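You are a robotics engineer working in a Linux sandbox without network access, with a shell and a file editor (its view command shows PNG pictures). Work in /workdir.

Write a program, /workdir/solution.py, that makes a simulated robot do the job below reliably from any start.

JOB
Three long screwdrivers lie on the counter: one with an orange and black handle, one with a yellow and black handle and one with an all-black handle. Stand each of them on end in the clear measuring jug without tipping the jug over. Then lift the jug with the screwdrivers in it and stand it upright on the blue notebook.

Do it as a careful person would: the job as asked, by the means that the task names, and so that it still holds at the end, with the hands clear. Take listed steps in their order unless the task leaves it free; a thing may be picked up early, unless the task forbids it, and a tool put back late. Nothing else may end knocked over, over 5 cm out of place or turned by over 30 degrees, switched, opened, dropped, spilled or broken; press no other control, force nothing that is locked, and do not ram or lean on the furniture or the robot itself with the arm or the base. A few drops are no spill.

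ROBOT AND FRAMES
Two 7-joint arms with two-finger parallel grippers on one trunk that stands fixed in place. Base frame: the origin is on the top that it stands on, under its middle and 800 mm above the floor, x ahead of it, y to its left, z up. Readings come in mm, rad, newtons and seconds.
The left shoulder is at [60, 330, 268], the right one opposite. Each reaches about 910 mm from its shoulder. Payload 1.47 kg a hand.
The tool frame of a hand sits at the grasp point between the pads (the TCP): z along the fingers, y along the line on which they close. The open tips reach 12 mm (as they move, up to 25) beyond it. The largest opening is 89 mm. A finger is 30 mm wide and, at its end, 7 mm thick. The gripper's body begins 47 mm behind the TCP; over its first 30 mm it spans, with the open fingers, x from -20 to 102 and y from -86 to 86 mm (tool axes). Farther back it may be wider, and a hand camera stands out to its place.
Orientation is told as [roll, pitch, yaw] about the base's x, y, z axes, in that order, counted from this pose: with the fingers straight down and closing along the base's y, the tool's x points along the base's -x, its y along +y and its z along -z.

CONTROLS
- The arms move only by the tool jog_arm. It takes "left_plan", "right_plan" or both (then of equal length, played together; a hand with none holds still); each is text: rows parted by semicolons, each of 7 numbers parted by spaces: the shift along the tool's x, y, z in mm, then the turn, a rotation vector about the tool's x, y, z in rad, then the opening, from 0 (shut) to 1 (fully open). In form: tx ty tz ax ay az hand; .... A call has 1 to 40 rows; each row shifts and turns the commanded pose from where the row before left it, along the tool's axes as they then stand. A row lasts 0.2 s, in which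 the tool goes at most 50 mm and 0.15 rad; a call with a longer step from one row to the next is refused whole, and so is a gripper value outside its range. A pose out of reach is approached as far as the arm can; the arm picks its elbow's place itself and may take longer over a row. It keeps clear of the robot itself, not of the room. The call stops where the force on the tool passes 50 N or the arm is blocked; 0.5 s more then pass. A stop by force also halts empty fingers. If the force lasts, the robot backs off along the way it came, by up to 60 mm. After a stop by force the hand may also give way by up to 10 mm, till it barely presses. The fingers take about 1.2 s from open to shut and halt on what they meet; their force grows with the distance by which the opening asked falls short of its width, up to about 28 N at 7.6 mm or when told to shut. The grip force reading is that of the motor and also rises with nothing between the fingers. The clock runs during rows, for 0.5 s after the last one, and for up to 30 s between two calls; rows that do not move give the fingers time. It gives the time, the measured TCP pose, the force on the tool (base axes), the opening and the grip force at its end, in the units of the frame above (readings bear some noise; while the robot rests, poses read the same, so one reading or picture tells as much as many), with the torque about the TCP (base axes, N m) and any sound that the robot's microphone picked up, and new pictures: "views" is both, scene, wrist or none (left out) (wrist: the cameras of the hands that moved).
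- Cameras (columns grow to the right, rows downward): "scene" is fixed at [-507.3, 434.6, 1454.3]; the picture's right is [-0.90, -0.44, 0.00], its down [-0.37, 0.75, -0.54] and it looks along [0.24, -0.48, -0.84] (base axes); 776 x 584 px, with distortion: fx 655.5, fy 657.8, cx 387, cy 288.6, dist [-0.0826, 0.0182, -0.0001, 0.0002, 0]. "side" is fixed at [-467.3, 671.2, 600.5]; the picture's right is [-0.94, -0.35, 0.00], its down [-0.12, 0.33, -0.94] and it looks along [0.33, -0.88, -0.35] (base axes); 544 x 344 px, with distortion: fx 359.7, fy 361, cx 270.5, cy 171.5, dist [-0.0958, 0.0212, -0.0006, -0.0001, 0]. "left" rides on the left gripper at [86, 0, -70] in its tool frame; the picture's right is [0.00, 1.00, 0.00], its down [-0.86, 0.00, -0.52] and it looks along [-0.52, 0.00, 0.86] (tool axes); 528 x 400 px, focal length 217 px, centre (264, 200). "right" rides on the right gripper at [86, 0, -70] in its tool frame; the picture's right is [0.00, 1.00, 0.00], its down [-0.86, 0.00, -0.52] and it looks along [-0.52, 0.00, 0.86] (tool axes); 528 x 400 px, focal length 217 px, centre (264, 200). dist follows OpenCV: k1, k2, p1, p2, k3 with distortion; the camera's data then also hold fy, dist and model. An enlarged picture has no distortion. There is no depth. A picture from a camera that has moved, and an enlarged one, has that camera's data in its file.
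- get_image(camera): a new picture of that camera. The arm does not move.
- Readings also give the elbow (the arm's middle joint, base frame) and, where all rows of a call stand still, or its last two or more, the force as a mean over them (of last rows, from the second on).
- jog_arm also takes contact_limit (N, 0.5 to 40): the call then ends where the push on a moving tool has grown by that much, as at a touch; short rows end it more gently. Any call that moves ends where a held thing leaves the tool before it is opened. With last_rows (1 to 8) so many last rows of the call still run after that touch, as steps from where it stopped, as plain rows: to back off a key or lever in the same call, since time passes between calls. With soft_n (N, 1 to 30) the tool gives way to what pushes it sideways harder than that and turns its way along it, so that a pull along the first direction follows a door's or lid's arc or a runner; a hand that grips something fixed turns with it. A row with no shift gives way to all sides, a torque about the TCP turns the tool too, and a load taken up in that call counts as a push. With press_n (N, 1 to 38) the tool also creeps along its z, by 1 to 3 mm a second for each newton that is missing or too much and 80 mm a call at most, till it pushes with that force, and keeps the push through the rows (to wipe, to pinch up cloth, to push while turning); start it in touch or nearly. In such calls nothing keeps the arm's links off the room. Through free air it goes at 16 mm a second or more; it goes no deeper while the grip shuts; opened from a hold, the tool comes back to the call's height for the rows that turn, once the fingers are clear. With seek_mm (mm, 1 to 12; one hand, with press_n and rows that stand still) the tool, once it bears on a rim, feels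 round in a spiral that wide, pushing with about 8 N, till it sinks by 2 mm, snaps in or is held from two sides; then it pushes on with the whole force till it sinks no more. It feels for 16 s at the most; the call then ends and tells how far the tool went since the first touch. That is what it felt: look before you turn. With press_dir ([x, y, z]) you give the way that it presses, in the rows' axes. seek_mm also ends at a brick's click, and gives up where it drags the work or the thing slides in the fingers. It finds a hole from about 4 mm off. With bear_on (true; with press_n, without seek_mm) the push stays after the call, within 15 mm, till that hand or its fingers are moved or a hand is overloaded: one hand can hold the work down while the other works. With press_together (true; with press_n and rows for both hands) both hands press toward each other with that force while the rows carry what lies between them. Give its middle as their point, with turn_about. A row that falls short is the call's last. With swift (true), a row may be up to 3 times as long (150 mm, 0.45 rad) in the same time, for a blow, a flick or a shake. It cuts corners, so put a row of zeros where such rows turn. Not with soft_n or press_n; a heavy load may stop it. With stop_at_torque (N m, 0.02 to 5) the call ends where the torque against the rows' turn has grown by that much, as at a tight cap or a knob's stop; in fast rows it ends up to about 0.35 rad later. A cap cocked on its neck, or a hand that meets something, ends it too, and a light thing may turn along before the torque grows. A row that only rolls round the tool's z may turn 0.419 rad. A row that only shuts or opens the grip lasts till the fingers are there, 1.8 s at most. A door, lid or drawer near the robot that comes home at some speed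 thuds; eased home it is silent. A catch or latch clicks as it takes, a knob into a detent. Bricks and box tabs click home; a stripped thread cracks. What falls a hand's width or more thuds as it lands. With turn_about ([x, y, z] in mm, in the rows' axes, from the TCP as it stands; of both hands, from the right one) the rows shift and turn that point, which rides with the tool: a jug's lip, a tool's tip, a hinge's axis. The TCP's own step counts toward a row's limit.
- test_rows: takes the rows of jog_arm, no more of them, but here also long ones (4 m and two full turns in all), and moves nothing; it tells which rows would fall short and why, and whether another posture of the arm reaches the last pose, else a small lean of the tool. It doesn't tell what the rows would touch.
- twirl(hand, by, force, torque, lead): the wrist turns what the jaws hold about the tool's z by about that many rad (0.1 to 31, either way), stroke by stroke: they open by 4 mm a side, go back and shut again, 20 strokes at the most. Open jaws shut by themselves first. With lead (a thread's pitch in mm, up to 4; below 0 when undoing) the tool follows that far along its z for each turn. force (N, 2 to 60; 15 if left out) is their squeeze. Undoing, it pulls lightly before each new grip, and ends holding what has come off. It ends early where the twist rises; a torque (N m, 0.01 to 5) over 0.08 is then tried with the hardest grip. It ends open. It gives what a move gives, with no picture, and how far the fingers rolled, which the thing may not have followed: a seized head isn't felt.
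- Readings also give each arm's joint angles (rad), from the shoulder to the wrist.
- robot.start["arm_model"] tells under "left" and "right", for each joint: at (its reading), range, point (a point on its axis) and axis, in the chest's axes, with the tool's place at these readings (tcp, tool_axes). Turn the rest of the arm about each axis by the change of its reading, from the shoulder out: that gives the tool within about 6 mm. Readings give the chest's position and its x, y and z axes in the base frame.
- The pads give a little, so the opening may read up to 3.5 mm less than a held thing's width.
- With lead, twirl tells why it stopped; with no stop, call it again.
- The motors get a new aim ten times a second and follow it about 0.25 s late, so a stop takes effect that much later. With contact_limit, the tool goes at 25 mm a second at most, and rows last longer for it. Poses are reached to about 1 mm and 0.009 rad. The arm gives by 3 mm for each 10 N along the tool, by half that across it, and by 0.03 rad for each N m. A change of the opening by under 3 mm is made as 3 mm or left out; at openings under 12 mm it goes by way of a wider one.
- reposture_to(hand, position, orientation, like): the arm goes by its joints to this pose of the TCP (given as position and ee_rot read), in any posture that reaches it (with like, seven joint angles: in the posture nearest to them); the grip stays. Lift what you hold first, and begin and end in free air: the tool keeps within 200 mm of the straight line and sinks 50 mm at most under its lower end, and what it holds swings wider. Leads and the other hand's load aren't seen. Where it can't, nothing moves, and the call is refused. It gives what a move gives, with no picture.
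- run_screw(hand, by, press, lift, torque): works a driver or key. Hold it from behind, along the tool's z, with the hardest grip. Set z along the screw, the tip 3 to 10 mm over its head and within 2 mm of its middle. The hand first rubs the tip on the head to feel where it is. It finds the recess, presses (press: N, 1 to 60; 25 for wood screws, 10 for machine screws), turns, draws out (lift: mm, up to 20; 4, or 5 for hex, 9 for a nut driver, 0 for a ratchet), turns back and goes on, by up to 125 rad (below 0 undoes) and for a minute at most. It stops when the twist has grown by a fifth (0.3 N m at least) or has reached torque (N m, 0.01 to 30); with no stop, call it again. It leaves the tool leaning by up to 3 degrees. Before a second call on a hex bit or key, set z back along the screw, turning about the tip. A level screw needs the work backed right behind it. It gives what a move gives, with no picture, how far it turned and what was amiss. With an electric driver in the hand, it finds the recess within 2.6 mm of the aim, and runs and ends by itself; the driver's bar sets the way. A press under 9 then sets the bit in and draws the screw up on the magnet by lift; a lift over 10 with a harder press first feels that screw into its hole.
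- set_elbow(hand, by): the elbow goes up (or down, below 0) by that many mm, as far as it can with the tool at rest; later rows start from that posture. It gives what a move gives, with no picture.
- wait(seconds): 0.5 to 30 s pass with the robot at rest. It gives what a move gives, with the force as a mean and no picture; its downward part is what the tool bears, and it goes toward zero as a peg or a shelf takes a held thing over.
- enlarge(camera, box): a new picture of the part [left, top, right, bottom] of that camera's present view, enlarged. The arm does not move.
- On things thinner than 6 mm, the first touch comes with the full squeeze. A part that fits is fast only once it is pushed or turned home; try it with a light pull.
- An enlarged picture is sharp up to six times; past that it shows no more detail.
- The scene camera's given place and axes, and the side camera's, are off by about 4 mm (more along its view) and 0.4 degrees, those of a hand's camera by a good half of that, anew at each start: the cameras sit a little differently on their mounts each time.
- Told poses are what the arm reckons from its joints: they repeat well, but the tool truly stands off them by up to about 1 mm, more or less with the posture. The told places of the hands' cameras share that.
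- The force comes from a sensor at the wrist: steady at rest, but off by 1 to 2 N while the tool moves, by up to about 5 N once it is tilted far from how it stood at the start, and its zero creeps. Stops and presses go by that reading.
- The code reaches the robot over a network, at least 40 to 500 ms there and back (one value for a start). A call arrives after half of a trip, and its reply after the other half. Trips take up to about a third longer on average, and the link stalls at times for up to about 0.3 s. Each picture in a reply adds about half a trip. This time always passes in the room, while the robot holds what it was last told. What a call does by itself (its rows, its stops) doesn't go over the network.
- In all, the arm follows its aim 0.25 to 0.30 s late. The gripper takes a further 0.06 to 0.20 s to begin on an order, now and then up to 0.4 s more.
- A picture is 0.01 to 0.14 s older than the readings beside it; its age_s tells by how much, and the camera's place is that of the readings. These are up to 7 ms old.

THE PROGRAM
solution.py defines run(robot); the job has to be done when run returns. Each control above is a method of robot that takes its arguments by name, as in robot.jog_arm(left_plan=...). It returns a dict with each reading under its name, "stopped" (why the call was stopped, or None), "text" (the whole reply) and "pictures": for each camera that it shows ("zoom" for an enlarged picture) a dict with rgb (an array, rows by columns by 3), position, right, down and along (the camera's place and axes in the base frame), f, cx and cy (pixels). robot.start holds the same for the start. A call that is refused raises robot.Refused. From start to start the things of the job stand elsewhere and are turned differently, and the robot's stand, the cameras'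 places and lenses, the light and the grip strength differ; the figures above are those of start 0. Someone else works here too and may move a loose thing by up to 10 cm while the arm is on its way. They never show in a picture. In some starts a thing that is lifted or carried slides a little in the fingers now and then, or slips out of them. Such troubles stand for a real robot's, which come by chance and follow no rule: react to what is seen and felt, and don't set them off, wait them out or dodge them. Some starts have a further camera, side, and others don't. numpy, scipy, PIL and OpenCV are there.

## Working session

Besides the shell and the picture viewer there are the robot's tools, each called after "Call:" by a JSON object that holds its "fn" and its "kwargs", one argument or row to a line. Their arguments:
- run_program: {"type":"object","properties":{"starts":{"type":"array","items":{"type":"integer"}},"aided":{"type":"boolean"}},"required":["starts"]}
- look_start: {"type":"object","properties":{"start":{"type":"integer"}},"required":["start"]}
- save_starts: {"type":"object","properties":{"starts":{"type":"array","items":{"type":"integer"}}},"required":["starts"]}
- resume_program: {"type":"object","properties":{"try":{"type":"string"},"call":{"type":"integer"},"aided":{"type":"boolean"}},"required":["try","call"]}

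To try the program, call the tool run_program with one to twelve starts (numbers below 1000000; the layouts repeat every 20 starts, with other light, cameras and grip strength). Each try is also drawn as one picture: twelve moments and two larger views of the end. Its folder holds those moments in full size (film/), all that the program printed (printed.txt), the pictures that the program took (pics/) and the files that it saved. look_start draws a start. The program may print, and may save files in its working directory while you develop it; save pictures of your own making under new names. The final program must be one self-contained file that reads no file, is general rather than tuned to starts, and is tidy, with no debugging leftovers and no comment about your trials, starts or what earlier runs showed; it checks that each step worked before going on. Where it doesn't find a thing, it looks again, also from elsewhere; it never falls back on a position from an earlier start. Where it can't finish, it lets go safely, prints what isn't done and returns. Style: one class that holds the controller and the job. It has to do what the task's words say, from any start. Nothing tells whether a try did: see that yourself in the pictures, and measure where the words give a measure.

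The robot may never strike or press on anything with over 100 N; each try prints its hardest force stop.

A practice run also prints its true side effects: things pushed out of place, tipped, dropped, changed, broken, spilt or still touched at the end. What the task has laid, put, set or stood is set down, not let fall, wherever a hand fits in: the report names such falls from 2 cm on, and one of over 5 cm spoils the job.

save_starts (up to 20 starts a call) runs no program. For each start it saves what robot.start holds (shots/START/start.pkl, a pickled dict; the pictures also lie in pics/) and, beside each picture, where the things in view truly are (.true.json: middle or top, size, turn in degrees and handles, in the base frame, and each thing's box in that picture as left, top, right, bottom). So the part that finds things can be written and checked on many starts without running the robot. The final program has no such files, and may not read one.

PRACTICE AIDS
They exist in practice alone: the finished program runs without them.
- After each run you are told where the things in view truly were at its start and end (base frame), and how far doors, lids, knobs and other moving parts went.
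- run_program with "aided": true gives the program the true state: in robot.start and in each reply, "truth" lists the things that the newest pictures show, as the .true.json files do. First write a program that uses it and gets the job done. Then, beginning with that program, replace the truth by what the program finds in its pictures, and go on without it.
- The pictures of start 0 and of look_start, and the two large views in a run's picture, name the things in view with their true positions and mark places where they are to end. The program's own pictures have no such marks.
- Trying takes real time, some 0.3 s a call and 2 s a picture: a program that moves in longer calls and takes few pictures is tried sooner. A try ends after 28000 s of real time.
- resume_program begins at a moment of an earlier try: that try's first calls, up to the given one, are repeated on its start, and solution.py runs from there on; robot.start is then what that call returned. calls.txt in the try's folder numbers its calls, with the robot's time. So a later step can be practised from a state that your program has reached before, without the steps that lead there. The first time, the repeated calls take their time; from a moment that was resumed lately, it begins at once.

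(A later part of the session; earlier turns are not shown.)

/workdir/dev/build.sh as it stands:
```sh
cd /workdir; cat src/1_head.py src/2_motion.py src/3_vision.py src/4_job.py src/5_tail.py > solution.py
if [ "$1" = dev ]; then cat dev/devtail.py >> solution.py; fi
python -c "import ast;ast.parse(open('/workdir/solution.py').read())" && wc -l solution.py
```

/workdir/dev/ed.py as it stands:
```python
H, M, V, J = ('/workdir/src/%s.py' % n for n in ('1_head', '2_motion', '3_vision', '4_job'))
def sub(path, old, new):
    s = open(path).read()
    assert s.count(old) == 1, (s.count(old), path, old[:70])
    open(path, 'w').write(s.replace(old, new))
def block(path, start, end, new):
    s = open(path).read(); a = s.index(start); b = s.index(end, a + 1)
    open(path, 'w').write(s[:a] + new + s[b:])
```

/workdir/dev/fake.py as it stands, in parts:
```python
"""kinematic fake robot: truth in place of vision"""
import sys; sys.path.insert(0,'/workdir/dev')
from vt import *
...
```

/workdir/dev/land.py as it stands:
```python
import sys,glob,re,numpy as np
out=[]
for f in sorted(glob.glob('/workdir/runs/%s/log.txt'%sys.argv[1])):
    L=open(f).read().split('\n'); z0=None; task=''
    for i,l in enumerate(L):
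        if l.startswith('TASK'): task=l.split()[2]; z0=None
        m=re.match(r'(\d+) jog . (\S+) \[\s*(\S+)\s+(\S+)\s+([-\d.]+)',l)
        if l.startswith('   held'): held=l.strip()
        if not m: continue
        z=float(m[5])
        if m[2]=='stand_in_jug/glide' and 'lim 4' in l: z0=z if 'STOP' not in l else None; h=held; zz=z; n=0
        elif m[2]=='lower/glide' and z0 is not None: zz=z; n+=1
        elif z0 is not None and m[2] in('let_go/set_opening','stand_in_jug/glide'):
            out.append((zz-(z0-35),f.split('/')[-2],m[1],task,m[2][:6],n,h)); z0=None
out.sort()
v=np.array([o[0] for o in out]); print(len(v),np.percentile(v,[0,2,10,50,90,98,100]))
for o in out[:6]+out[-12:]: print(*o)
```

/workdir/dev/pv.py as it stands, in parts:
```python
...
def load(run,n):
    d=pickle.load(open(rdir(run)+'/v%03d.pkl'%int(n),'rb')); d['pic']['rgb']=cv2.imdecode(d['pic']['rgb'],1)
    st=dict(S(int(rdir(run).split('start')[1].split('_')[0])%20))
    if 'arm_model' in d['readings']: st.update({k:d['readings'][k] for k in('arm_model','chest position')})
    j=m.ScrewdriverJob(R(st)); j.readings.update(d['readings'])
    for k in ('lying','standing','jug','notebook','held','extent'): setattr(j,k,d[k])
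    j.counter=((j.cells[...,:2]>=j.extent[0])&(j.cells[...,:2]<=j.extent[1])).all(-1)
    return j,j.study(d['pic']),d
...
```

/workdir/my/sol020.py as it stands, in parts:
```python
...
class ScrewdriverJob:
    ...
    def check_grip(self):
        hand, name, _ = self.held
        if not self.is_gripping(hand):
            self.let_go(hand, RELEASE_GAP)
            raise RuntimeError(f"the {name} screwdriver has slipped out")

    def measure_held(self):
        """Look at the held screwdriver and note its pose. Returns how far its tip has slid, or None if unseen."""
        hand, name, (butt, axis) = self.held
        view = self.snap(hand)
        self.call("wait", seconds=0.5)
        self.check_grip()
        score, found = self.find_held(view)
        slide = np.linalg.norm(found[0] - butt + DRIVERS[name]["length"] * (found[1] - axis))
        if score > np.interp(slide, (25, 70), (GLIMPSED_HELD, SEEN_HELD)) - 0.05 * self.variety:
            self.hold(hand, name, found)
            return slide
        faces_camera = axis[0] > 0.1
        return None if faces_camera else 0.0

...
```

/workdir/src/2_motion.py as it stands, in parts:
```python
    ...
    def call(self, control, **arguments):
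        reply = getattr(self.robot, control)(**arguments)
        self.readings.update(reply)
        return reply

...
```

```bash
cd /workdir && python dev/land.py '020*' | cut -c1-140; grep -h "   held" runs/020_*/log.txt | awk '{printf "%s/%s/%s ", $3,$7,$10} END{print ""}'; for s in 53 61 63; do echo "== $s"; grep -B9 "SETBACK" runs/020_start$s/log.txt | sed 's/T \[[^]]*\]//' | cut -c1-150; done
```

```text
35 [-2.   -0.64  0.    3.    6.    8.32  9.  ]
-2.0 020_start57 33 yellow let_go 1 held 26 0.67 flip +1 slant 105 tip change 1 along -0
0.0 020_start53 145 yellow let_go 1 held 138 0.70 flip +1 slant 73 tip change 3 along -0
0.0 020_start55 63 orange let_go 1 held 56 0.67 flip +1 slant 75 tip change 1 along 1
0.0 020_start57 65 orange let_go 1 held 58 0.55 flip +1 slant 107 tip change 2 along -1
0.0 020_start59 97 orange let_go 1 held 90 0.56 flip +1 slant 83 tip change 0 along 0
1.0 020_start55 30 yellow let_go 1 held 23 0.65 flip +1 slant 60 tip change 0 along -0
4.0 020_start60 95 orange let_go 2 held 87 0.69 flip +1 slant 81 tip change 7 along -1
4.0 020_start63 89 yellow let_go 1 held 82 0.65 flip +1 slant 90 tip change 1 along -1
5.0 020_start53 82 black let_go 1 held 75 0.66 flip +1 slant 73 tip change 2 along 1
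5.0 020_start62 107 orange let_go 1 held 100 0.66 flip +1 slant 72 tip change 1 along -0
5.0 020_start62 64 black let_go 1 held 57 0.73 flip +1 slant 61 tip change 9 along -1
5.0 020_start63 125 orange let_go 1 held 118 0.63 flip +1 slant 93 tip change 9 along -0
6.0 020_start52 39 yellow let_go 1 held 32 0.76 flip +1 slant 68 tip change 0 along 0
6.0 020_start52 70 black let_go 1 held 63 0.73 flip +1 slant 70 tip change 4 along 1
6.0 020_start61 106 black let_go 1 held 99 0.75 flip +1 slant 79 tip change 6 along 1
7.0 020_start54 122 yellow let_go 2 held 114 0.71 flip +1 slant 64 tip change 2 along 1
8.0 020_start61 75 orange let_go 1 held 68 0.64 flip +1 slant 72 tip change 3 along 1
9.0 020_start58 71 yellow let_go 1 held 64 0.70 flip +1 slant 72 tip change 4 along -0
0.70/62/4 0.74/64/9 0.76/68/0 0.70/72/8 0.73/70/4 0.60/72/5 0.65/71/1 0.48/120/4 0.50/119/0 0.66/72/2 0.66/73/2 0.52/52/8 0.57/51/1 0.66/72/6 0.70/73/3 0.69/62/3 0.60/62/10 0.71/64/2 0.52/81/6 0.60/80/6 0.62/62/8 0.65/60/0 0.51/72/3 0.67/75/1 0.69/62/3 0.56/90/14 0.54/85/7 0.55/90/6 0.60/89/5 0.67/72/6 0.73/73/6 0.75/72/8 0.74/69/6 0.70/105/5 0.67/105/1 0.59/105/9 0.55/107/2 0.63/72/2 0.72/71/3 0.61/90/3 0.65/89/1 0.67/72/4 0.67/73/19 0.70/68/13 0.70/72/4 0.58/90/2 0.59/90/1 0.60/72/7 0.69/73/2 0.72/62/8 0.73/60/1 0.53/81/12 0.56/83/0 0.72/72/12 0.78/69/1 0.69/72/3 0.73/71/8 0.56/81/3 0.69/81/7 0.57/120/2 0.57/120/2 0.57/72/3 0.64/72/3 0.65/81/8 0.75/79/6 0.67/105/2 0.65/105/2 0.65/90/3 0.67/91/1 0.63/62/6 0.73/61/9 0.49/72/4 0.66/72/1 0.56/42/83 0.55/20/3 0.65/90/4 0.65/90/1 0.55/90/5 0.63/93/9 
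== 53
   plan lay_down 33 [1.0, 1.1, 1.2]
23 rep l bring_over_jug/lay_down [270. 468. 117.] gap 33.6 F [-0.1, 0.2, -0.8]   dq 0.02 
24 jog l lay_down/glide [270. 467.  61.] gap 33.6 F [-0.2, 0.0, -0.6]   rows 5 lim 4 
25 wait [0.0, 0.0, -0.6] [0.02, 0.03, 0.02] [-0.4, -0.5, 0.1] [0.08, -0.06, 0.0]
26 jog l lower/glide [271. 467.  31.] gap 33.6 F [-0.6, 0.5, 0.2]   rows 19 lim 2 STOP stopped in row 19 (left hand): TOUCH now l
27 wait [-0.2, 0.4, 0.0] [0.05, 0.0, 0.01] [-0.4, -0.4, 0.1] [0.06, -0.06, 0.0]
28 jog l lower/glide [271. 467.  31.] gap 33.6 F [-0.2, 0.0, 0.5]   rows 3 lim 2 STOP stopped in row 2 (left hand): TOUCH now li
29 jog l let_go/set_opening [271. 467.  31.] gap 61.6 F [-0.5, -0.2, 0.1]   rows 1 lim None 
30 jog l lay_down/glide [271. 467. 117.] gap 61.6 F [-0.3, 0.2, 0.2]   rows 4 lim None 
SETBACK RuntimeError('the yellow screwdriver has to be taken anew')
--
42 rep l handle_driver/pick_up [406. 651. 288.] gap 88.8 F [0.2, -0.1, -0.3]   dq 0.04 
43 rep l handle_driver/pick_up [270. 466. 116.] gap 88.8 F [0.1, 0.2, -0.2]   dq 0.05 
44 jog l pick_up/set_opening [270. 467. 116.] gap 61.6 F [0.1, 0.2, -0.3]   rows 1 lim None 
   lying 45 fine_aim 0.94  change [ 1. -0.  0.]
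46 jog l pick_up/glide [270. 467.  83.] gap 61.6 F [0.1, 0.0, -0.1]   rows 3 lim None 
47 jog l pick_up/glide [271. 467.  32.] gap 61.6 F [0.0, 0.0, -0.2]   rows 13 lim 5 
48 jog l pick_up/set_opening [271. 467.  32.] gap 0.0 F [0.0, 0.3, 0.0]   rows 1 lim None 
49 jog l pick_up/set_opening [271. 467.  32.] gap 62.0 F [0.2, 0.0, -0.1]   rows 1 lim None 
50 jog l pick_up/glide [270. 466. 117.] gap 62.0 F [-0.4, 0.1, 0.0]   rows 8 lim None 
SETBACK RuntimeError('the yellow screwdriver is not well between the fingers')
== 61
   plan pick_up 11 [2.8, 2.1, 3.1]
10 rep r handle_driver/pick_up [-128. -403.  117.] gap 88.8 F [0.3, 1.1, 0.5]   dq 0.02 
11 jog r pick_up/set_opening [-128. -403.  117.] gap 62.0 F [0.4, 1.0, 0.4]   rows 1 lim None 
   lying 12 fine_aim 0.47  change [-3. -3.  0.]
13 jog r pick_up/glide [-128. -403.   84.] gap 62.0 F [0.6, 1.1, 0.5]   rows 3 lim None 
14 jog r pick_up/glide [-128. -403.   33.] gap 62.0 F [0.7, 1.3, 0.4]   rows 13 lim 5 
15 jog r pick_up/set_opening [-128. -403.   33.] gap 0.0 F [0.8, 1.1, 0.3]   rows 1 lim None 
16 jog r pick_up/set_opening [-128. -403.   33.] gap 62.0 F [0.6, 1.2, 0.4]   rows 1 lim None 
17 jog r pick_up/glide [-128. -404.  117.] gap 62.0 F [0.6, 1.2, 0.1]   rows 8 lim None 
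SETBACK RuntimeError('the yellow screwdriver is not well between the fingers')
--
   held 39 0.57 flip +1 slant 120 tip change 2 along 1
   plan lay_down 38 [1.4, 1.4, 1.5]
40 rep r bring_over_jug/lay_down [ -99. -516.  117.] gap 32.4 F [0.4, 1.2, 0.0]   dq 0.02 
41 jog r lay_down/glide [-101. -515.   63.] gap 32.4 F [0.5, 0.8, 0.0]   rows 5 lim 4 
42 wait [0.2, 0.1, 0.1] [-0.01, 0.03, 0.0] [0.4, 0.9, 0.0] [-0.17, 0.06, 0.04]
43 jog r lower/glide [-101. -514.   33.] gap 32.4 F [0.5, 1.3, 1.4]   rows 20 lim 2 STOP stopped in row 19 (right hand): TOUCH now 
44 wait [0.0, -0.1, 0.2] [0.01, 0.0, 0.0] [0.8, 1.3, 0.9] [-0.18, 0.08, 0.06]
45 jog r let_go/set_opening [-100. -515.   33.] gap 61.6 F [0.4, 1.0, 1.1]   rows 1 lim None 
46 jog r lay_down/glide [-100. -515.  118.] gap 61.6 F [0.4, 1.1, 0.8]   rows 4 lim None 
SETBACK RuntimeError('the yellow screwdriver has to be taken anew')
== 63
11 rep l handle_driver/pick_up [272. 286. 182.] gap 88.8 F [0.3, 0.2, 0.1]   dq 0.02 
12 rep l handle_driver/pick_up [234. 311. 118.] gap 88.8 F [0.2, 0.1, -0.1]   dq 0.04 
13 jog l pick_up/set_opening [234. 311. 118.] gap 62.0 F [0.3, 0.1, -0.1]   rows 1 lim None 
   lying 14 fine_aim 0.56  change [-5.  4.  0.]
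15 jog l pick_up/glide [234. 315.  83.] gap 62.0 F [0.2, 0.1, -0.1]   rows 3 lim None 
16 jog l pick_up/glide [235. 314.  32.] gap 62.0 F [0.2, 0.2, -0.2]   rows 13 lim 5 
17 jog l pick_up/set_opening [235. 314.  32.] gap 0.0 F [0.3, 0.1, -0.1]   rows 1 lim None 
18 jog l pick_up/set_opening [235. 314.  32.] gap 62.4 F [0.2, 0.1, -0.2]   rows 1 lim None 
19 jog l pick_up/glide [235. 315. 118.] gap 62.4 F [0.2, 0.2, -0.1]   rows 8 lim None 
SETBACK RuntimeError('the yellow screwdriver is not well between the fingers')
```

```bash
cd /workdir && python - <<'E'
import sys; sys.path.insert(0,'/workdir/dev')
from ed import *
sub(J,'''        self.call("wait", seconds=0.5)
        self.check_grip()
''','''        self.check_grip()
''')
E
bash dev/build.sh dev; rm -rf src_v7; cp -r src src_v7; python - <<'E'
import pickle
d=pickle.load(open('/workdir/runs/020_start55/v084.pkl','rb')); print(d['readings']['clock'], d['readings']['left_finger_gap'])
E
sed -n 83,85p runs/020_start55/calls.txt
```

```text
1640 solution.py
181.5 33.7
83 181.5 s jog_arm
84 181.7 s get_image
85 183.0 s wait
```

Call:
{"fn": "run_program", "kwargs": {
  "starts": [64,65,66,67,68,69,70,71,72,73,74,75],
  "aided": false
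}}

```text
start 64: the program ran to its end; ended at 425 s after 203 calls; force stops 0; side effects: none; picture: runs/024_start64/film.png
truly, at the start (base frame, mm): cross screwdriver middle [310.0, 159.0, 15.0], turned 140.0 degrees; measuring jug middle [520.0, 405.0, 73.0], turned -90.0 degrees; flat screwdriver middle [382.0, 363.0, 15.0], turned -86.0 degrees; nut driver middle [178.0, 557.0, 15.0], turned 42.0 degrees; notebook middle [419.0, 664.0, 7.0], turned 165.0 degrees; 60 watt test bulb middle [480.0, 100.0, 96.0], turned -180.0 degrees; test lamp middle [480.0, 100.0, 34.0], turned -180.0 degrees; test lamp cord middle [351.0, 73.0, 5.0]; counter test board fuse middle [610.0, 162.0, 70.0], turned -90.0 degrees; test lamp's white plug middle [211.0, 39.0, 19.0], turned -42.0 degrees; shut inverter's mains plug middle [211.0, -71.0, 19.0], turned 173.0 degrees
truly, at the end (base frame, mm): cross screwdriver middle [375.0, 668.0, 119.0], turned -47.0 degrees; measuring jug middle [412.0, 641.0, 86.0], turned -88.0 degrees; flat screwdriver middle [402.0, 681.0, 116.0], turned -112.0 degrees; nut driver middle [384.0, 640.0, 128.0], turned -3.0 degrees; notebook middle [419.0, 664.0, 7.0], turned 165.0 degrees; shut inverter's cover screw middle [439.0, -450.0, 146.0], turned -90.0 degrees; black wing nut middle [370.0, -692.0, 229.0], turned -90.0 degrees; red wing nut middle [270.0, -692.0, 229.0], turned -90.0 degrees; shut inverter's cover middle [324.0, -320.0, 88.0], turned -90.0 degrees; shut inverter fuse cap middle [479.0, -420.0, 83.0], turned -90.0 degrees; shut inverter charge rate switch middle [171.0, -410.0, 109.0], turned to -11.0 degrees (shut -11.0, open 11.0); shut inverter middle [340.0, -320.0, 76.0], turned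 -90.0 degrees; orange vent cap of cell 1 middle [362.0, -775.0, 212.0], turned -90.0 degrees; shut inverter's cover screw middle [439.0, -190.0, 146.0], turned -90.0 degrees; shut inverter's red lead middle [444.0, -468.0, 9.0]; shut inverter's black lead middle [468.0, -484.0, 9.0]
truly, parts that move: left counter socket switch turns from -11 (shut) to 11 (open) degrees: -11 at the start, -11 to -11 on the way, -11 at the end; shut inverter charge rate switch turns from -11 (shut) to 11 (open) degrees: -11 at the start, -11 to -11 on the way, -11 at the end; shut inverter power switch turns from -11 (shut) to 11 (open) degrees: -11 at the start, -11 to -11 on the way, -11 at the end; right counter socket switch turns from -11 (shut) to 11 (open) degrees: -11 at the start, -11 to -11 on the way, -11 at the end
Setback: stopped (left hand): the held thing left the tool; the commanded pose is now the measured one.
Setback: the black screwdriver has slipped out.
Setback: the jug has moved.
Setback: the orange screwdriver does not land on the jug's floor.
Done.
calls 203 clock 418.7 real 648

start 65: the program ran to its end; ended at 255 s after 125 calls; force stops 0; side effects: none; picture: runs/024_start65/film.png
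truly, at the start (base frame, mm): cross screwdriver middle [-292.0, -93.0, 17.0], turned 177.0 degrees; measuring jug middle [-520.0, -355.0, 73.0], turned 90.0 degrees; flat screwdriver middle [-118.0, -289.0, 15.0], turned 13.0 degrees; nut driver middle [-300.0, -658.0, 15.0], turned -90.0 degrees; notebook middle [-571.0, -647.0, 7.0], turned 59.0 degrees
truly, at the end (base frame, mm): cross screwdriver middle [-576.0, -600.0, 105.0], turned -123.0 degrees; measuring jug middle [-567.0, -604.0, 86.0], turned 89.0 degrees; flat screwdriver middle [-596.0, -643.0, 124.0], turned 38.0 degrees; nut driver middle [-542.0, -644.0, 127.0], turned 134.0 degrees; notebook middle [-571.0, -647.0, 7.0], turned 59.0 degrees; pen middle [-660.0, -380.0, 5.0], turned 170.0 degrees
truly, parts that move: left counter socket switch turns from -11 (shut) to 11 (open) degrees: -11 at the start, -11 to -11 on the way, -11 at the end; screwdriver drawer slides from 0 (shut) to 360 (open) mm: 0 at the start, 0 to 0 on the way, 0 at the end; right counter socket switch turns from -11 (shut) to 11 (open) degrees: -11 at the start, -11 to -11 on the way, -11 at the end
Done.
calls 125 clock 248.5 real 431

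start 66: the program ran to its end; ended at 317 s after 137 calls; force stops 0; side effects: none; picture: runs/024_start66/film.png
truly, at the start (base frame, mm): cross screwdriver middle [362.0, -295.0, 15.0], turned 102.0 degrees; measuring jug middle [520.0, 5.0, 73.0], turned -90.0 degrees; flat screwdriver middle [175.0, -89.0, 15.0], turned 0.0 degrees; nut driver middle [336.0, 86.0, 15.0], turned 32.0 degrees; notebook middle [592.0, 267.0, 7.0], turned -170.0 degrees; 60 watt test bulb middle [480.0, -300.0, 96.0], turned 180.0 degrees; counter test board fuse middle [610.0, -238.0, 70.0], turned -90.0 degrees; test lamp middle [480.0, -300.0, 34.0], turned 180.0 degrees; test lamp cord middle [378.0, -332.0, 7.0]; test lamp's white plug middle [210.0, -361.0, 19.0], turned -46.0 degrees
truly, at the end (base frame, mm): cross screwdriver middle [560.0, 283.0, 116.0], turned -24.0 degrees; measuring jug middle [582.0, 251.0, 86.0], turned -120.0 degrees; flat screwdriver middle [568.0, 239.0, 121.0], turned 66.0 degrees; nut driver middle [607.0, 303.0, 127.0], turned -94.0 degrees; notebook middle [592.0, 267.0, 7.0], turned -170.0 degrees; pen middle [660.0, 30.0, 5.0], turned -10.0 degrees; open inverter's cover screw middle [673.0, -97.0, 10.0], turned 180.0 degrees
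truly, parts that move: right counter socket switch turns from -11 (shut) to 11 (open) degrees: -11 at the start, -11 to -11 on the way, -11 at the end; left counter socket switch turns from -11 (shut) to 11 (open) degrees: -11 at the start, -11 to -11 on the way, -11 at the end
Done.
calls 137 clock 309.0 real 508

start 67: the program ran to its end; ended at 416 s after 160 calls; force stops 0; side effects: none; picture: runs/024_start67/film.png
truly, at the start (base frame, mm): cross screwdriver middle [261.0, 53.0, 15.0], turned -170.0 degrees; measuring jug middle [520.0, 305.0, 73.0], turned -90.0 degrees; flat screwdriver middle [163.0, 227.0, 15.0], turned -11.0 degrees; nut driver middle [90.0, 506.0, 15.0], turned -65.0 degrees; notebook middle [615.0, 582.0, 7.0], turned -74.0 degrees; 60 watt test bulb middle [480.0, 0.0, 96.0], turned 180.0 degrees; shut inverter's cover screw middle [209.0, -290.0, 146.0], turned -90.0 degrees; test lamp cord middle [335.0, -22.0, 6.0]; test lamp's white plug middle [211.0, -61.0, 19.0], turned -161.0 degrees
truly, at the end (base frame, mm): cross screwdriver middle [600.0, 555.0, 115.0], turned 80.0 degrees; measuring jug middle [616.0, 561.0, 86.0], turned -89.0 degrees; flat screwdriver middle [652.0, 585.0, 124.0], turned -141.0 degrees; nut driver middle [605.0, 614.0, 127.0], turned -61.0 degrees; notebook middle [615.0, 582.0, 7.0], turned -74.0 degrees; shut inverter's cover screw middle [209.0, -550.0, 146.0], turned -90.0 degrees; red wing nut middle [270.0, -792.0, 229.0], turned -90.0 degrees; black wing nut middle [370.0, -792.0, 229.0], turned -90.0 degrees; shut inverter's cover middle [324.0, -420.0, 88.0], turned -90.0 degrees; shut inverter charge rate switch middle [171.0, -510.0, 109.0], turned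 to -11.0 degrees (shut -11.0, open 11.0); orange vent cap of cell 4 middle [278.0, -875.0, 212.0], turned -90.0 degrees; shut inverter middle [340.0, -420.0, 76.0], turned -90.0 degrees; orange vent cap of cell 1 middle [362.0, -875.0, 212.0], turned -90.0 degrees; shut inverter power switch middle [171.0, -330.0, 109.0], turned to -11.0 degrees (shut -11.0, open 11.0); shut inverter's cover screw middle [439.0, -290.0, 146.0], turned -90.0 degrees; shut inverter's red lug middle [203.0, -640.0, 5.0], turned 180.0 degrees
truly, parts that move: shut inverter power switch turns from -11 (shut) to 11 (open) degrees: -11 at the start, -11 to -11 on the way, -11 at the end; shut inverter charge rate switch turns from -11 (shut) to 11 (open) degrees: -11 at the start, -11 to -11 on the way, -11 at the end; left counter socket switch turns from -11 (shut) to 11 (open) degrees: -11 at the start, -11 to -11 on the way, -11 at the end
Setback: the yellow screwdriver has to be taken anew.
Done.
calls 160 clock 412.1 real 636

start 68: the program ran to its end; ended at 372 s after 169 calls; force stops 0; side effects: none; picture: runs/024_start68/film.png
truly, at the start (base frame, mm): cross screwdriver middle [286.0, 159.0, 16.0], turned 27.0 degrees; measuring jug middle [469.0, 537.0, 73.0], turned -4.0 degrees; flat screwdriver middle [402.0, 324.0, 15.0], turned -4.0 degrees; nut driver middle [264.0, 481.0, 15.0], turned -43.0 degrees; notebook middle [660.0, 620.0, 7.0], turned -2.0 degrees; 60 watt test bulb middle [480.0, 100.0, 96.0], turned 180.0 degrees; shut inverter's cover screw middle [439.0, -190.0, 146.0], turned -90.0 degrees; test lamp middle [480.0, 100.0, 34.0], turned 180.0 degrees; counter test board fuse middle [610.0, 162.0, 70.0], turned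 -90.0 degrees; right counter socket switch middle [671.0, 8.0, 58.0], turned to -11.0 degrees (shut -11.0, open 11.0); left counter socket switch middle [671.0, 85.0, 58.0], turned to -11.0 degrees (shut -11.0, open 11.0); test lamp cord middle [333.0, 84.0, 5.0]; shut inverter's cover screw middle [209.0, -190.0, 146.0], turned -90.0 degrees; test lamp's white plug middle [211.0, 39.0, 19.0], turned -155.0 degrees; shut inverter's mains plug middle [210.0, -71.0, 19.0], turned 173.0 degrees; shut inverter's cover middle [324.0, -320.0, 88.0], turned -90.0 degrees
truly, at the end (base frame, mm): cross screwdriver middle [669.0, 627.0, 106.0], turned -133.0 degrees; measuring jug middle [659.0, 635.0, 86.0], turned 114.0 degrees; flat screwdriver middle [681.0, 586.0, 117.0], turned 123.0 degrees; nut driver middle [659.0, 650.0, 125.0], turned -104.0 degrees; notebook middle [660.0, 620.0, 7.0], turned -2.0 degrees; red wing nut middle [270.0, -692.0, 229.0], turned -90.0 degrees; black wing nut middle [370.0, -692.0, 229.0], turned -90.0 degrees; orange vent cap of cell 4 middle [278.0, -775.0, 212.0], turned -90.0 degrees; shut inverter's cover screw middle [209.0, -450.0, 146.0], turned -90.0 degrees; orange vent cap of cell 1 middle [362.0, -775.0, 212.0], turned -90.0 degrees; orange vent cap of cell 2 middle [362.0, -830.0, 212.0], turned -90.0 degrees; shut inverter charge rate switch middle [171.0, -410.0, 109.0], turned to -11.0 degrees (shut -11.0, open 11.0); shut inverter's cover middle [324.0, -320.0, 88.0], turned -90.0 degrees; blue test battery middle [320.0, -790.0, 117.0], turned -90.0 degrees; pen middle [660.0, 430.0, 5.0], turned -10.0 degrees; orange vent cap of cell 3 middle [362.0, -885.0, 212.0], turned -90.0 degrees
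truly, parts that move: right counter socket switch turns from -11 (shut) to 11 (open) degrees: -11 at the start, -11 to -11 on the way, -11 at the end; left counter socket switch turns from -11 (shut) to 11 (open) degrees: -11 at the start, -11 to -11 on the way, -11 at the end; shut inverter charge rate switch turns from -11 (shut) to 11 (open) degrees: -11 at the start, -11 to -11 on the way, -11 at the end
Setback: the yellow screwdriver does not land on the jug's floor.
Setback: the yellow screwdriver does not land on the jug's floor.
Setback: the fingers meet the jug's rim.
Done.
calls 169 clock 366.0 real 607

start 69: the program ran to its end; ended at 336 s after 143 calls; force stops 0; side effects: none; picture: runs/024_start69/film.png
truly, at the start (base frame, mm): cross screwdriver middle [320.0, 170.0, 15.0], turned 180.0 degrees; measuring jug middle [520.0, 355.0, 73.0], turned -90.0 degrees; flat screwdriver middle [300.0, 290.0, 15.0], turned 180.0 degrees; nut driver middle [300.0, 450.0, 15.0], turned 180.0 degrees; notebook middle [660.0, 570.0, 7.0], turned -2.0 degrees; 60 watt test bulb middle [480.0, 50.0, 96.0], turned -180.0 degrees; shut inverter's cover screw middle [439.0, -240.0, 146.0], turned -90.0 degrees; test lamp middle [480.0, 50.0, 34.0], turned -180.0 degrees; counter test board fuse middle [610.0, 112.0, 70.0], turned -90.0 degrees; test lamp's white plug middle [211.0, -11.0, 19.0], turned -35.0 degrees; test lamp cord middle [190.0, 47.0, 24.0]; shut inverter's mains plug middle [210.0, -121.0, 19.0], turned 173.0 degrees; left counter socket switch middle [671.0, 35.0, 58.0], turned to -11.0 degrees (shut -11.0, open 11.0); right counter socket switch middle [671.0, -42.0, 58.0], turned to -11.0 degrees (shut -11.0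, open 11.0)
truly, at the end (base frame, mm): cross screwdriver middle [641.0, 572.0, 104.0], turned 70.0 degrees; measuring jug middle [661.0, 588.0, 86.0], turned 84.0 degrees; flat screwdriver middle [674.0, 605.0, 119.0], turned -142.0 degrees; nut driver middle [670.0, 538.0, 127.0], turned 119.0 degrees; notebook middle [660.0, 570.0, 7.0], turned -2.0 degrees; shut inverter's cover screw middle [439.0, -500.0, 146.0], turned -90.0 degrees; shut inverter's cover middle [324.0, -370.0, 88.0], turned -90.0 degrees; shut inverter fuse cap middle [478.0, -470.0, 83.0], turned -90.0 degrees; black wing nut middle [370.0, -742.0, 229.0], turned -90.0 degrees; red wing nut middle [270.0, -742.0, 229.0], turned -90.0 degrees; shut inverter middle [340.0, -370.0, 76.0], turned -90.0 degrees; shut inverter's cover screw middle [209.0, -240.0, 146.0], turned -90.0 degrees; pen middle [660.0, 380.0, 5.0], turned -10.0 degrees; shut inverter's red lead middle [444.0, -518.0, 9.0]; shut inverter's black lead middle [468.0, -534.0, 9.0]; orange vent cap of cell 1 middle [362.0, -825.0, 212.0], turned -90.0 degrees
truly, parts that move: left counter socket switch turns from -11 (shut) to 11 (open) degrees: -11 at the start, -11 to -11 on the way, -11 at the end; right counter socket switch turns from -11 (shut) to 11 (open) degrees: -11 at the start, -11 to -11 on the way, -11 at the end
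Setback: the hand does not get down to the black screwdriver.
Done.
calls 143 clock 328.1 real 545

start 70: the program ran to its end; ended at 275 s after 133 calls; force stops 0; side effects: none; picture: runs/024_start70/film.png
truly, at the start (base frame, mm): cross screwdriver middle [314.0, 45.0, 15.0], turned -98.0 degrees; measuring jug middle [504.0, 124.0, 73.0], turned -3.0 degrees; flat screwdriver middle [139.0, 156.0, 15.0], turned 36.0 degrees; nut driver middle [370.0, 257.0, 15.0], turned -19.0 degrees; notebook middle [578.0, 476.0, 7.0], turned 51.0 degrees; 60 watt test bulb middle [480.0, -100.0, 96.0], turned 180.0 degrees; counter test board fuse middle [610.0, -38.0, 70.0], turned -90.0 degrees; test lamp middle [480.0, -100.0, 34.0], turned 180.0 degrees
truly, at the end (base frame, mm): cross screwdriver middle [582.0, 510.0, 116.0], turned -67.0 degrees; measuring jug middle [591.0, 473.0, 86.0], turned -2.0 degrees; flat screwdriver middle [563.0, 445.0, 117.0], turned 25.0 degrees; nut driver middle [538.0, 490.0, 129.0], turned -28.0 degrees; notebook middle [578.0, 476.0, 7.0], turned 51.0 degrees; shut inverter's cover middle [324.0, -520.0, 88.0], turned -90.0 degrees; shut inverter's cover screw middle [439.0, -650.0, 146.0], turned -90.0 degrees; shut inverter's cover screw middle [210.0, -390.0, 146.0], turned -90.0 degrees; shut inverter middle [340.0, -520.0, 76.0], turned -90.0 degrees; shut inverter fuse cap middle [479.0, -620.0, 83.0], turned -90.0 degrees; black wing nut middle [370.0, -892.0, 229.0], turned -90.0 degrees; shut inverter's red lead middle [444.0, -668.0, 9.0]; pen middle [660.0, 230.0, 5.0], turned -10.0 degrees; shut inverter's black lead middle [468.0, -684.0, 9.0]
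truly, parts that move: left counter socket switch turns from -11 (shut) to 11 (open) degrees: -11 at the start, -11 to -11 on the way, -11 at the end
Done.
calls 133 clock 268.7 real 471

start 71: the program ran to its end; ended at 348 s after 163 calls; force stops 0; side effects: none; picture: runs/024_start71/film.png
truly, at the start (base frame, mm): cross screwdriver middle [227.0, 204.0, 15.0], turned -107.0 degrees; measuring jug middle [446.0, 361.0, 73.0], turned -125.0 degrees; flat screwdriver middle [140.0, 432.0, 15.0], turned 170.0 degrees; nut driver middle [78.0, 591.0, 15.0], turned 138.0 degrees; notebook middle [501.0, 665.0, 7.0], turned 21.0 degrees; 60 watt test bulb middle [480.0, 100.0, 96.0], turned 180.0 degrees; shut inverter's cover screw middle [439.0, -190.0, 146.0], turned -90.0 degrees; test lamp middle [480.0, 100.0, 34.0], turned 180.0 degrees; test lamp cord middle [332.0, 84.0, 5.0]; counter test board fuse middle [610.0, 162.0, 70.0], turned -90.0 degrees; test lamp's white plug middle [211.0, 39.0, 19.0], turned -8.0 degrees; shut inverter's mains plug middle [210.0, -71.0, 19.0], turned 173.0 degrees; left counter socket switch middle [671.0, 85.0, 58.0], turned to -11.0 degrees (shut -11.0, open 11.0); right counter socket switch middle [671.0, 8.0, 58.0], turned to -11.0 degrees (shut -11.0, open 11.0); shut inverter power switch middle [171.0, -230.0, 109.0], turned to -11.0 degrees (shut -11.0, open 11.0); shut inverter's cover middle [324.0, -320.0, 88.0], turned -90.0 degrees
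truly, at the end (base frame, mm): cross screwdriver middle [523.0, 697.0, 117.0], turned -105.0 degrees; measuring jug middle [492.0, 653.0, 86.0], turned -123.0 degrees; flat screwdriver middle [479.0, 689.0, 118.0], turned -42.0 degrees; nut driver middle [483.0, 630.0, 128.0], turned 39.0 degrees; notebook middle [501.0, 665.0, 7.0], turned 21.0 degrees; shut inverter's cover middle [324.0, -320.0, 88.0], turned -90.0 degrees; shut inverter's cover screw middle [439.0, -190.0, 146.0], turned -90.0 degrees; shut inverter fuse cap middle [478.0, -420.0, 83.0], turned -90.0 degrees; shut inverter's cover screw middle [209.0, -190.0, 146.0], turned -90.0 degrees; shut inverter middle [340.0, -320.0, 76.0], turned -90.0 degrees; shut inverter power switch middle [171.0, -230.0, 109.0], turned to -11.0 degrees (shut -11.0, open 11.0); pen middle [660.0, 430.0, 5.0], turned -10.0 degrees; black wing nut middle [370.0, -692.0, 229.0], turned -90.0 degrees; shut inverter's red lead middle [444.0, -468.0, 9.0]; red wing nut middle [270.0, -692.0, 229.0], turned -90.0 degrees; shut inverter's mains cord middle [533.0, -235.0, 10.0]
truly, parts that move: left counter socket switch turns from -11 (shut) to 11 (open) degrees: -11 at the start, -11 to -11 on the way, -11 at the end; right counter socket switch turns from -11 (shut) to 11 (open) degrees: -11 at the start, -11 to -11 on the way, -11 at the end; shut inverter power switch turns from -11 (shut) to 11 (open) degrees: -11 at the start, -11 to -11 on the way, -11 at the end
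Setback: the black screwdriver is not well between the fingers.
Setback: the jug has moved.
Done.
calls 163 clock 340.5 real 560

start 72: the program ran to its end; ended at 513 s after 237 calls; force stops 0; side effects: lamp plug was pushed out of place; lamp cord was pushed out of place; picture: runs/024_start72/film.png
truly, at the start (base frame, mm): cross screwdriver middle [294.0, 216.0, 15.0], turned 38.0 degrees; measuring jug middle [449.0, 463.0, 73.0], turned -146.0 degrees; flat screwdriver middle [136.0, 420.0, 15.0], turned 180.0 degrees; nut driver middle [432.0, 618.0, 15.0], turned 178.0 degrees; notebook middle [660.0, 620.0, 7.0], turned -2.0 degrees; 60 watt test bulb middle [480.0, 100.0, 96.0], turned -180.0 degrees; shut inverter's cover screw middle [209.0, -190.0, 146.0], turned -90.0 degrees; test lamp's white plug middle [211.0, 39.0, 19.0], turned -37.0 degrees; test lamp cord middle [187.0, 91.0, 24.0]; shut inverter's mains plug middle [210.0, -71.0, 19.0], turned 173.0 degrees; test lamp middle [480.0, 100.0, 34.0], turned -180.0 degrees
truly, at the end (base frame, mm): cross screwdriver middle [657.0, 615.0, 104.0], turned 124.0 degrees; measuring jug middle [655.0, 608.0, 86.0], turned -80.0 degrees; flat screwdriver middle [680.0, 640.0, 124.0], turned -166.0 degrees; nut driver middle [657.0, 647.0, 120.0], turned -64.0 degrees; notebook middle [660.0, 620.0, 7.0], turned -2.0 degrees; shut inverter's cover middle [324.0, -320.0, 88.0], turned -90.0 degrees; shut inverter's cover screw middle [439.0, -190.0, 146.0], turned -90.0 degrees; test lamp cord middle [472.0, 451.0, 78.0]; test lamp's white plug middle [706.0, 685.0, 41.0], turned -56.0 degrees; shut inverter fuse cap middle [478.0, -420.0, 83.0], turned -90.0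 degrees; shut inverter's cover screw middle [209.0, -190.0, 146.0], turned -90.0 degrees; shut inverter middle [340.0, -320.0, 76.0], turned -90.0 degrees; pen middle [660.0, 430.0, 5.0], turned -10.0 degrees; shut inverter power switch middle [171.0, -230.0, 109.0], turned to -11.0 degrees (shut -11.0, open 11.0); black wing nut middle [370.0, -692.0, 229.0], turned -90.0 degrees; shut inverter's red lead middle [444.0, -468.0, 9.0]
truly, parts that move: shut inverter power switch turns from -11 (shut) to 11 (open) degrees: -11 at the start, -11 to -11 on the way, -11 at the end; right counter socket switch turns from -11 (shut) to 11 (open) degrees: -11 at the start, -11 to -11 on the way, -11 at the end; left counter socket switch turns from -11 (shut) to 11 (open) degrees: -11 at the start, -11 to -11 on the way, -11 at the end; screwdriver drawer slides from 0 (shut) to 360 (open) mm: 0 at the start, 0 to 0 on the way, 0 at the end
Setback: the orange screwdriver has moved.
Setback: the orange screwdriver has slipped out.
Setback: the orange screwdriver has slipped out.
Setback: the orange screwdriver has to be taken anew.
Setback: the fingers meet the jug's rim.
Setback: the fingers meet the jug's rim.
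Done.
calls 237 clock 505.4 real 786

start 73: the program ran to its end; ended at 384 s after 174 calls; force stops 0; side effects: none; picture: runs/024_start73/film.png
truly, at the start (base frame, mm): cross screwdriver middle [351.0, 155.0, 16.0], turned 100.0 degrees; measuring jug middle [520.0, 405.0, 73.0], turned -90.0 degrees; flat screwdriver middle [314.0, 388.0, 15.0], turned -9.0 degrees; nut driver middle [130.0, 624.0, 15.0], turned -174.0 degrees; notebook middle [515.0, 646.0, 7.0], turned 101.0 degrees; 60 watt test bulb middle [480.0, 100.0, 96.0], turned 180.0 degrees; shut inverter's cover screw middle [209.0, -190.0, 146.0], turned -90.0 degrees; shut inverter's cover screw middle [439.0, -190.0, 146.0], turned -90.0 degrees; test lamp's white plug middle [211.0, 39.0, 19.0], turned -25.0 degrees; test lamp cord middle [344.0, 81.0, 5.0]; shut inverter's mains plug middle [210.0, -71.0, 19.0], turned 173.0 degrees; shut inverter power switch middle [171.0, -230.0, 109.0], turned to -11.0 degrees (shut -11.0, open 11.0)
truly, at the end (base frame, mm): cross screwdriver middle [532.0, 659.0, 116.0], turned -127.0 degrees; measuring jug middle [513.0, 633.0, 86.0], turned -92.0 degrees; flat screwdriver middle [503.0, 636.0, 109.0], turned 52.0 degrees; nut driver middle [524.0, 681.0, 119.0], turned -62.0 degrees; notebook middle [515.0, 646.0, 7.0], turned 101.0 degrees; pen middle [660.0, 430.0, 5.0], turned -10.0 degrees; steel screw dish middle [660.0, 270.0, 11.0], turned -90.0 degrees
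truly, parts that move: shut inverter power switch turns from -11 (shut) to 11 (open) degrees: -11 at the start, -11 to -11 on the way, -11 at the end; left counter socket switch turns from -11 (shut) to 11 (open) degrees: -11 at the start, -11 to -11 on the way, -11 at the end; right counter socket switch turns from -11 (shut) to 11 (open) degrees: -11 at the start, -11 to -11 on the way, -11 at the end
Setback: the yellow screwdriver has to be taken anew.
Done.
calls 174 clock 381.2 real 594

start 74: the program ran to its end; ended at 289 s after 131 calls; force stops 0; side effects: none; picture: runs/024_start74/film.png
truly, at the start (base frame, mm): cross screwdriver middle [273.0, 175.0, 19.0], turned -179.0 degrees; measuring jug middle [495.0, 520.0, 73.0], turned -92.0 degrees; flat screwdriver middle [264.0, 287.0, 15.0], turned -170.0 degrees; nut driver middle [347.0, 544.0, 15.0], turned -80.0 degrees; notebook middle [511.0, 708.0, 7.0], turned -92.0 degrees; 60 watt test bulb middle [480.0, 100.0, 96.0], turned 180.0 degrees; shut inverter's cover screw middle [209.0, -190.0, 146.0], turned -90.0 degrees; test lamp's white plug middle [210.0, 39.0, 19.0], turned -162.0 degrees; test lamp cord middle [341.0, 72.0, 7.0]; shut inverter's mains plug middle [210.0, -71.0, 19.0], turned 167.0 degrees; test lamp middle [480.0, 100.0, 34.0], turned 180.0 degrees; shut inverter power switch middle [171.0, -230.0, 109.0], turned to -11.0 degrees (shut -11.0, open 11.0)
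truly, at the end (base frame, mm): cross screwdriver middle [480.0, 715.0, 116.0], turned -25.0 degrees; measuring jug middle [513.0, 687.0, 86.0], turned -89.0 degrees; flat screwdriver middle [497.0, 668.0, 120.0], turned 76.0 degrees; nut driver middle [524.0, 735.0, 130.0], turned -115.0 degrees; notebook middle [511.0, 708.0, 7.0], turned -92.0 degrees; red wing nut middle [270.0, -692.0, 229.0], turned -90.0 degrees; orange vent cap of cell 4 middle [278.0, -775.0, 212.0], turned -90.0 degrees; black wing nut middle [370.0, -692.0, 229.0], turned -90.0 degrees; orange vent cap of cell 5 middle [278.0, -830.0, 212.0], turned -90.0 degrees; orange vent cap of cell 1 middle [362.0, -775.0, 212.0], turned -90.0 degrees; shut inverter's cover screw middle [209.0, -450.0, 146.0], turned -90.0 degrees; orange vent cap of cell 2 middle [362.0, -830.0, 212.0], turned -90.0 degrees; orange vent cap of cell 6 middle [278.0, -885.0, 212.0], turned -90.0 degrees; orange vent cap of cell 3 middle [362.0, -885.0, 212.0], turned -90.0 degrees; blue test battery middle [320.0, -790.0, 117.0], turned -90.0 degrees; shut inverter's black lug middle [204.0, -595.0, 5.0], turned 180.0 degrees
truly, parts that move: shut inverter power switch turns from -11 (shut) to 11 (open) degrees: -11 at the start, -11 to -11 on the way, -11 at the end
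Done.
calls 131 clock 286.9 real 510

start 75: the program ran to its end; ended at 327 s after 137 calls; force stops 0; side effects: none; picture: runs/024_start75/film.png
truly, at the start (base frame, mm): cross screwdriver middle [289.0, 209.0, 15.0], turned -154.0 degrees; measuring jug middle [520.0, 405.0, 73.0], turned -90.0 degrees; flat screwdriver middle [320.0, 453.0, 15.0], turned -80.0 degrees; nut driver middle [96.0, 494.0, 15.0], turned -36.0 degrees; notebook middle [557.0, 637.0, 7.0], turned 30.0 degrees; shut inverter's cover screw middle [210.0, -190.0, 146.0], turned -90.0 degrees; 60 watt test bulb middle [480.0, 100.0, 96.0], turned -180.0 degrees; shut inverter power switch middle [171.0, -230.0, 109.0], turned to -11.0 degrees (shut -11.0, open 11.0); test lamp's white plug middle [211.0, 39.0, 19.0], turned -35.0 degrees; shut inverter's mains plug middle [211.0, -71.0, 19.0], turned 173.0 degrees; test lamp cord middle [190.0, 98.0, 24.0]
truly, at the end (base frame, mm): cross screwdriver middle [556.0, 641.0, 107.0], turned 34.0 degrees; measuring jug middle [559.0, 628.0, 86.0], turned -91.0 degrees; flat screwdriver middle [582.0, 671.0, 124.0], turned -129.0 degrees; nut driver middle [533.0, 668.0, 127.0], turned -41.0 degrees; notebook middle [557.0, 637.0, 7.0], turned 30.0 degrees; shut inverter's cover middle [324.0, -320.0, 88.0], turned -90.0 degrees; shut inverter's cover screw middle [439.0, -190.0, 146.0], turned -90.0 degrees; shut inverter fuse cap middle [479.0, -420.0, 83.0], turned -90.0 degrees; shut inverter's cover screw middle [210.0, -190.0, 146.0], turned -90.0 degrees; shut inverter middle [340.0, -320.0, 76.0], turned -90.0 degrees; pen middle [660.0, 430.0, 5.0], turned -10.0 degrees; shut inverter charge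 rate switch middle [171.0, -410.0, 109.0], turned to -11.0 degrees (shut -11.0, open 11.0); shut inverter power switch middle [171.0, -230.0, 109.0], turned to -11.0 degrees (shut -11.0, open 11.0); black wing nut middle [370.0, -692.0, 229.0], turned -90.0 degrees; shut inverter's red lead middle [444.0, -468.0, 9.0]; red wing nut middle [270.0, -692.0, 229.0], turned -90.0 degrees
truly, parts that move: shut inverter power switch turns from -11 (shut) to 11 (open) degrees: -11 at the start, -11 to -11 on the way, -11 at the end; left counter socket switch turns from -11 (shut) to 11 (open) degrees: -11 at the start, -11 to -11 on the way, -11 at the end; left cupboard door turns from 0 (shut) to 105 (open) degrees: 0 at the start, 0 to 0 on the way, 0 at the end; shut inverter charge rate switch turns from -11 (shut) to 11 (open) degrees: -11 at the start, -11 to -11 on the way, -11 at the end
Setback: the orange screwdriver does not land on the jug's floor.
Done.
calls 137 clock 318.4 real 556
```

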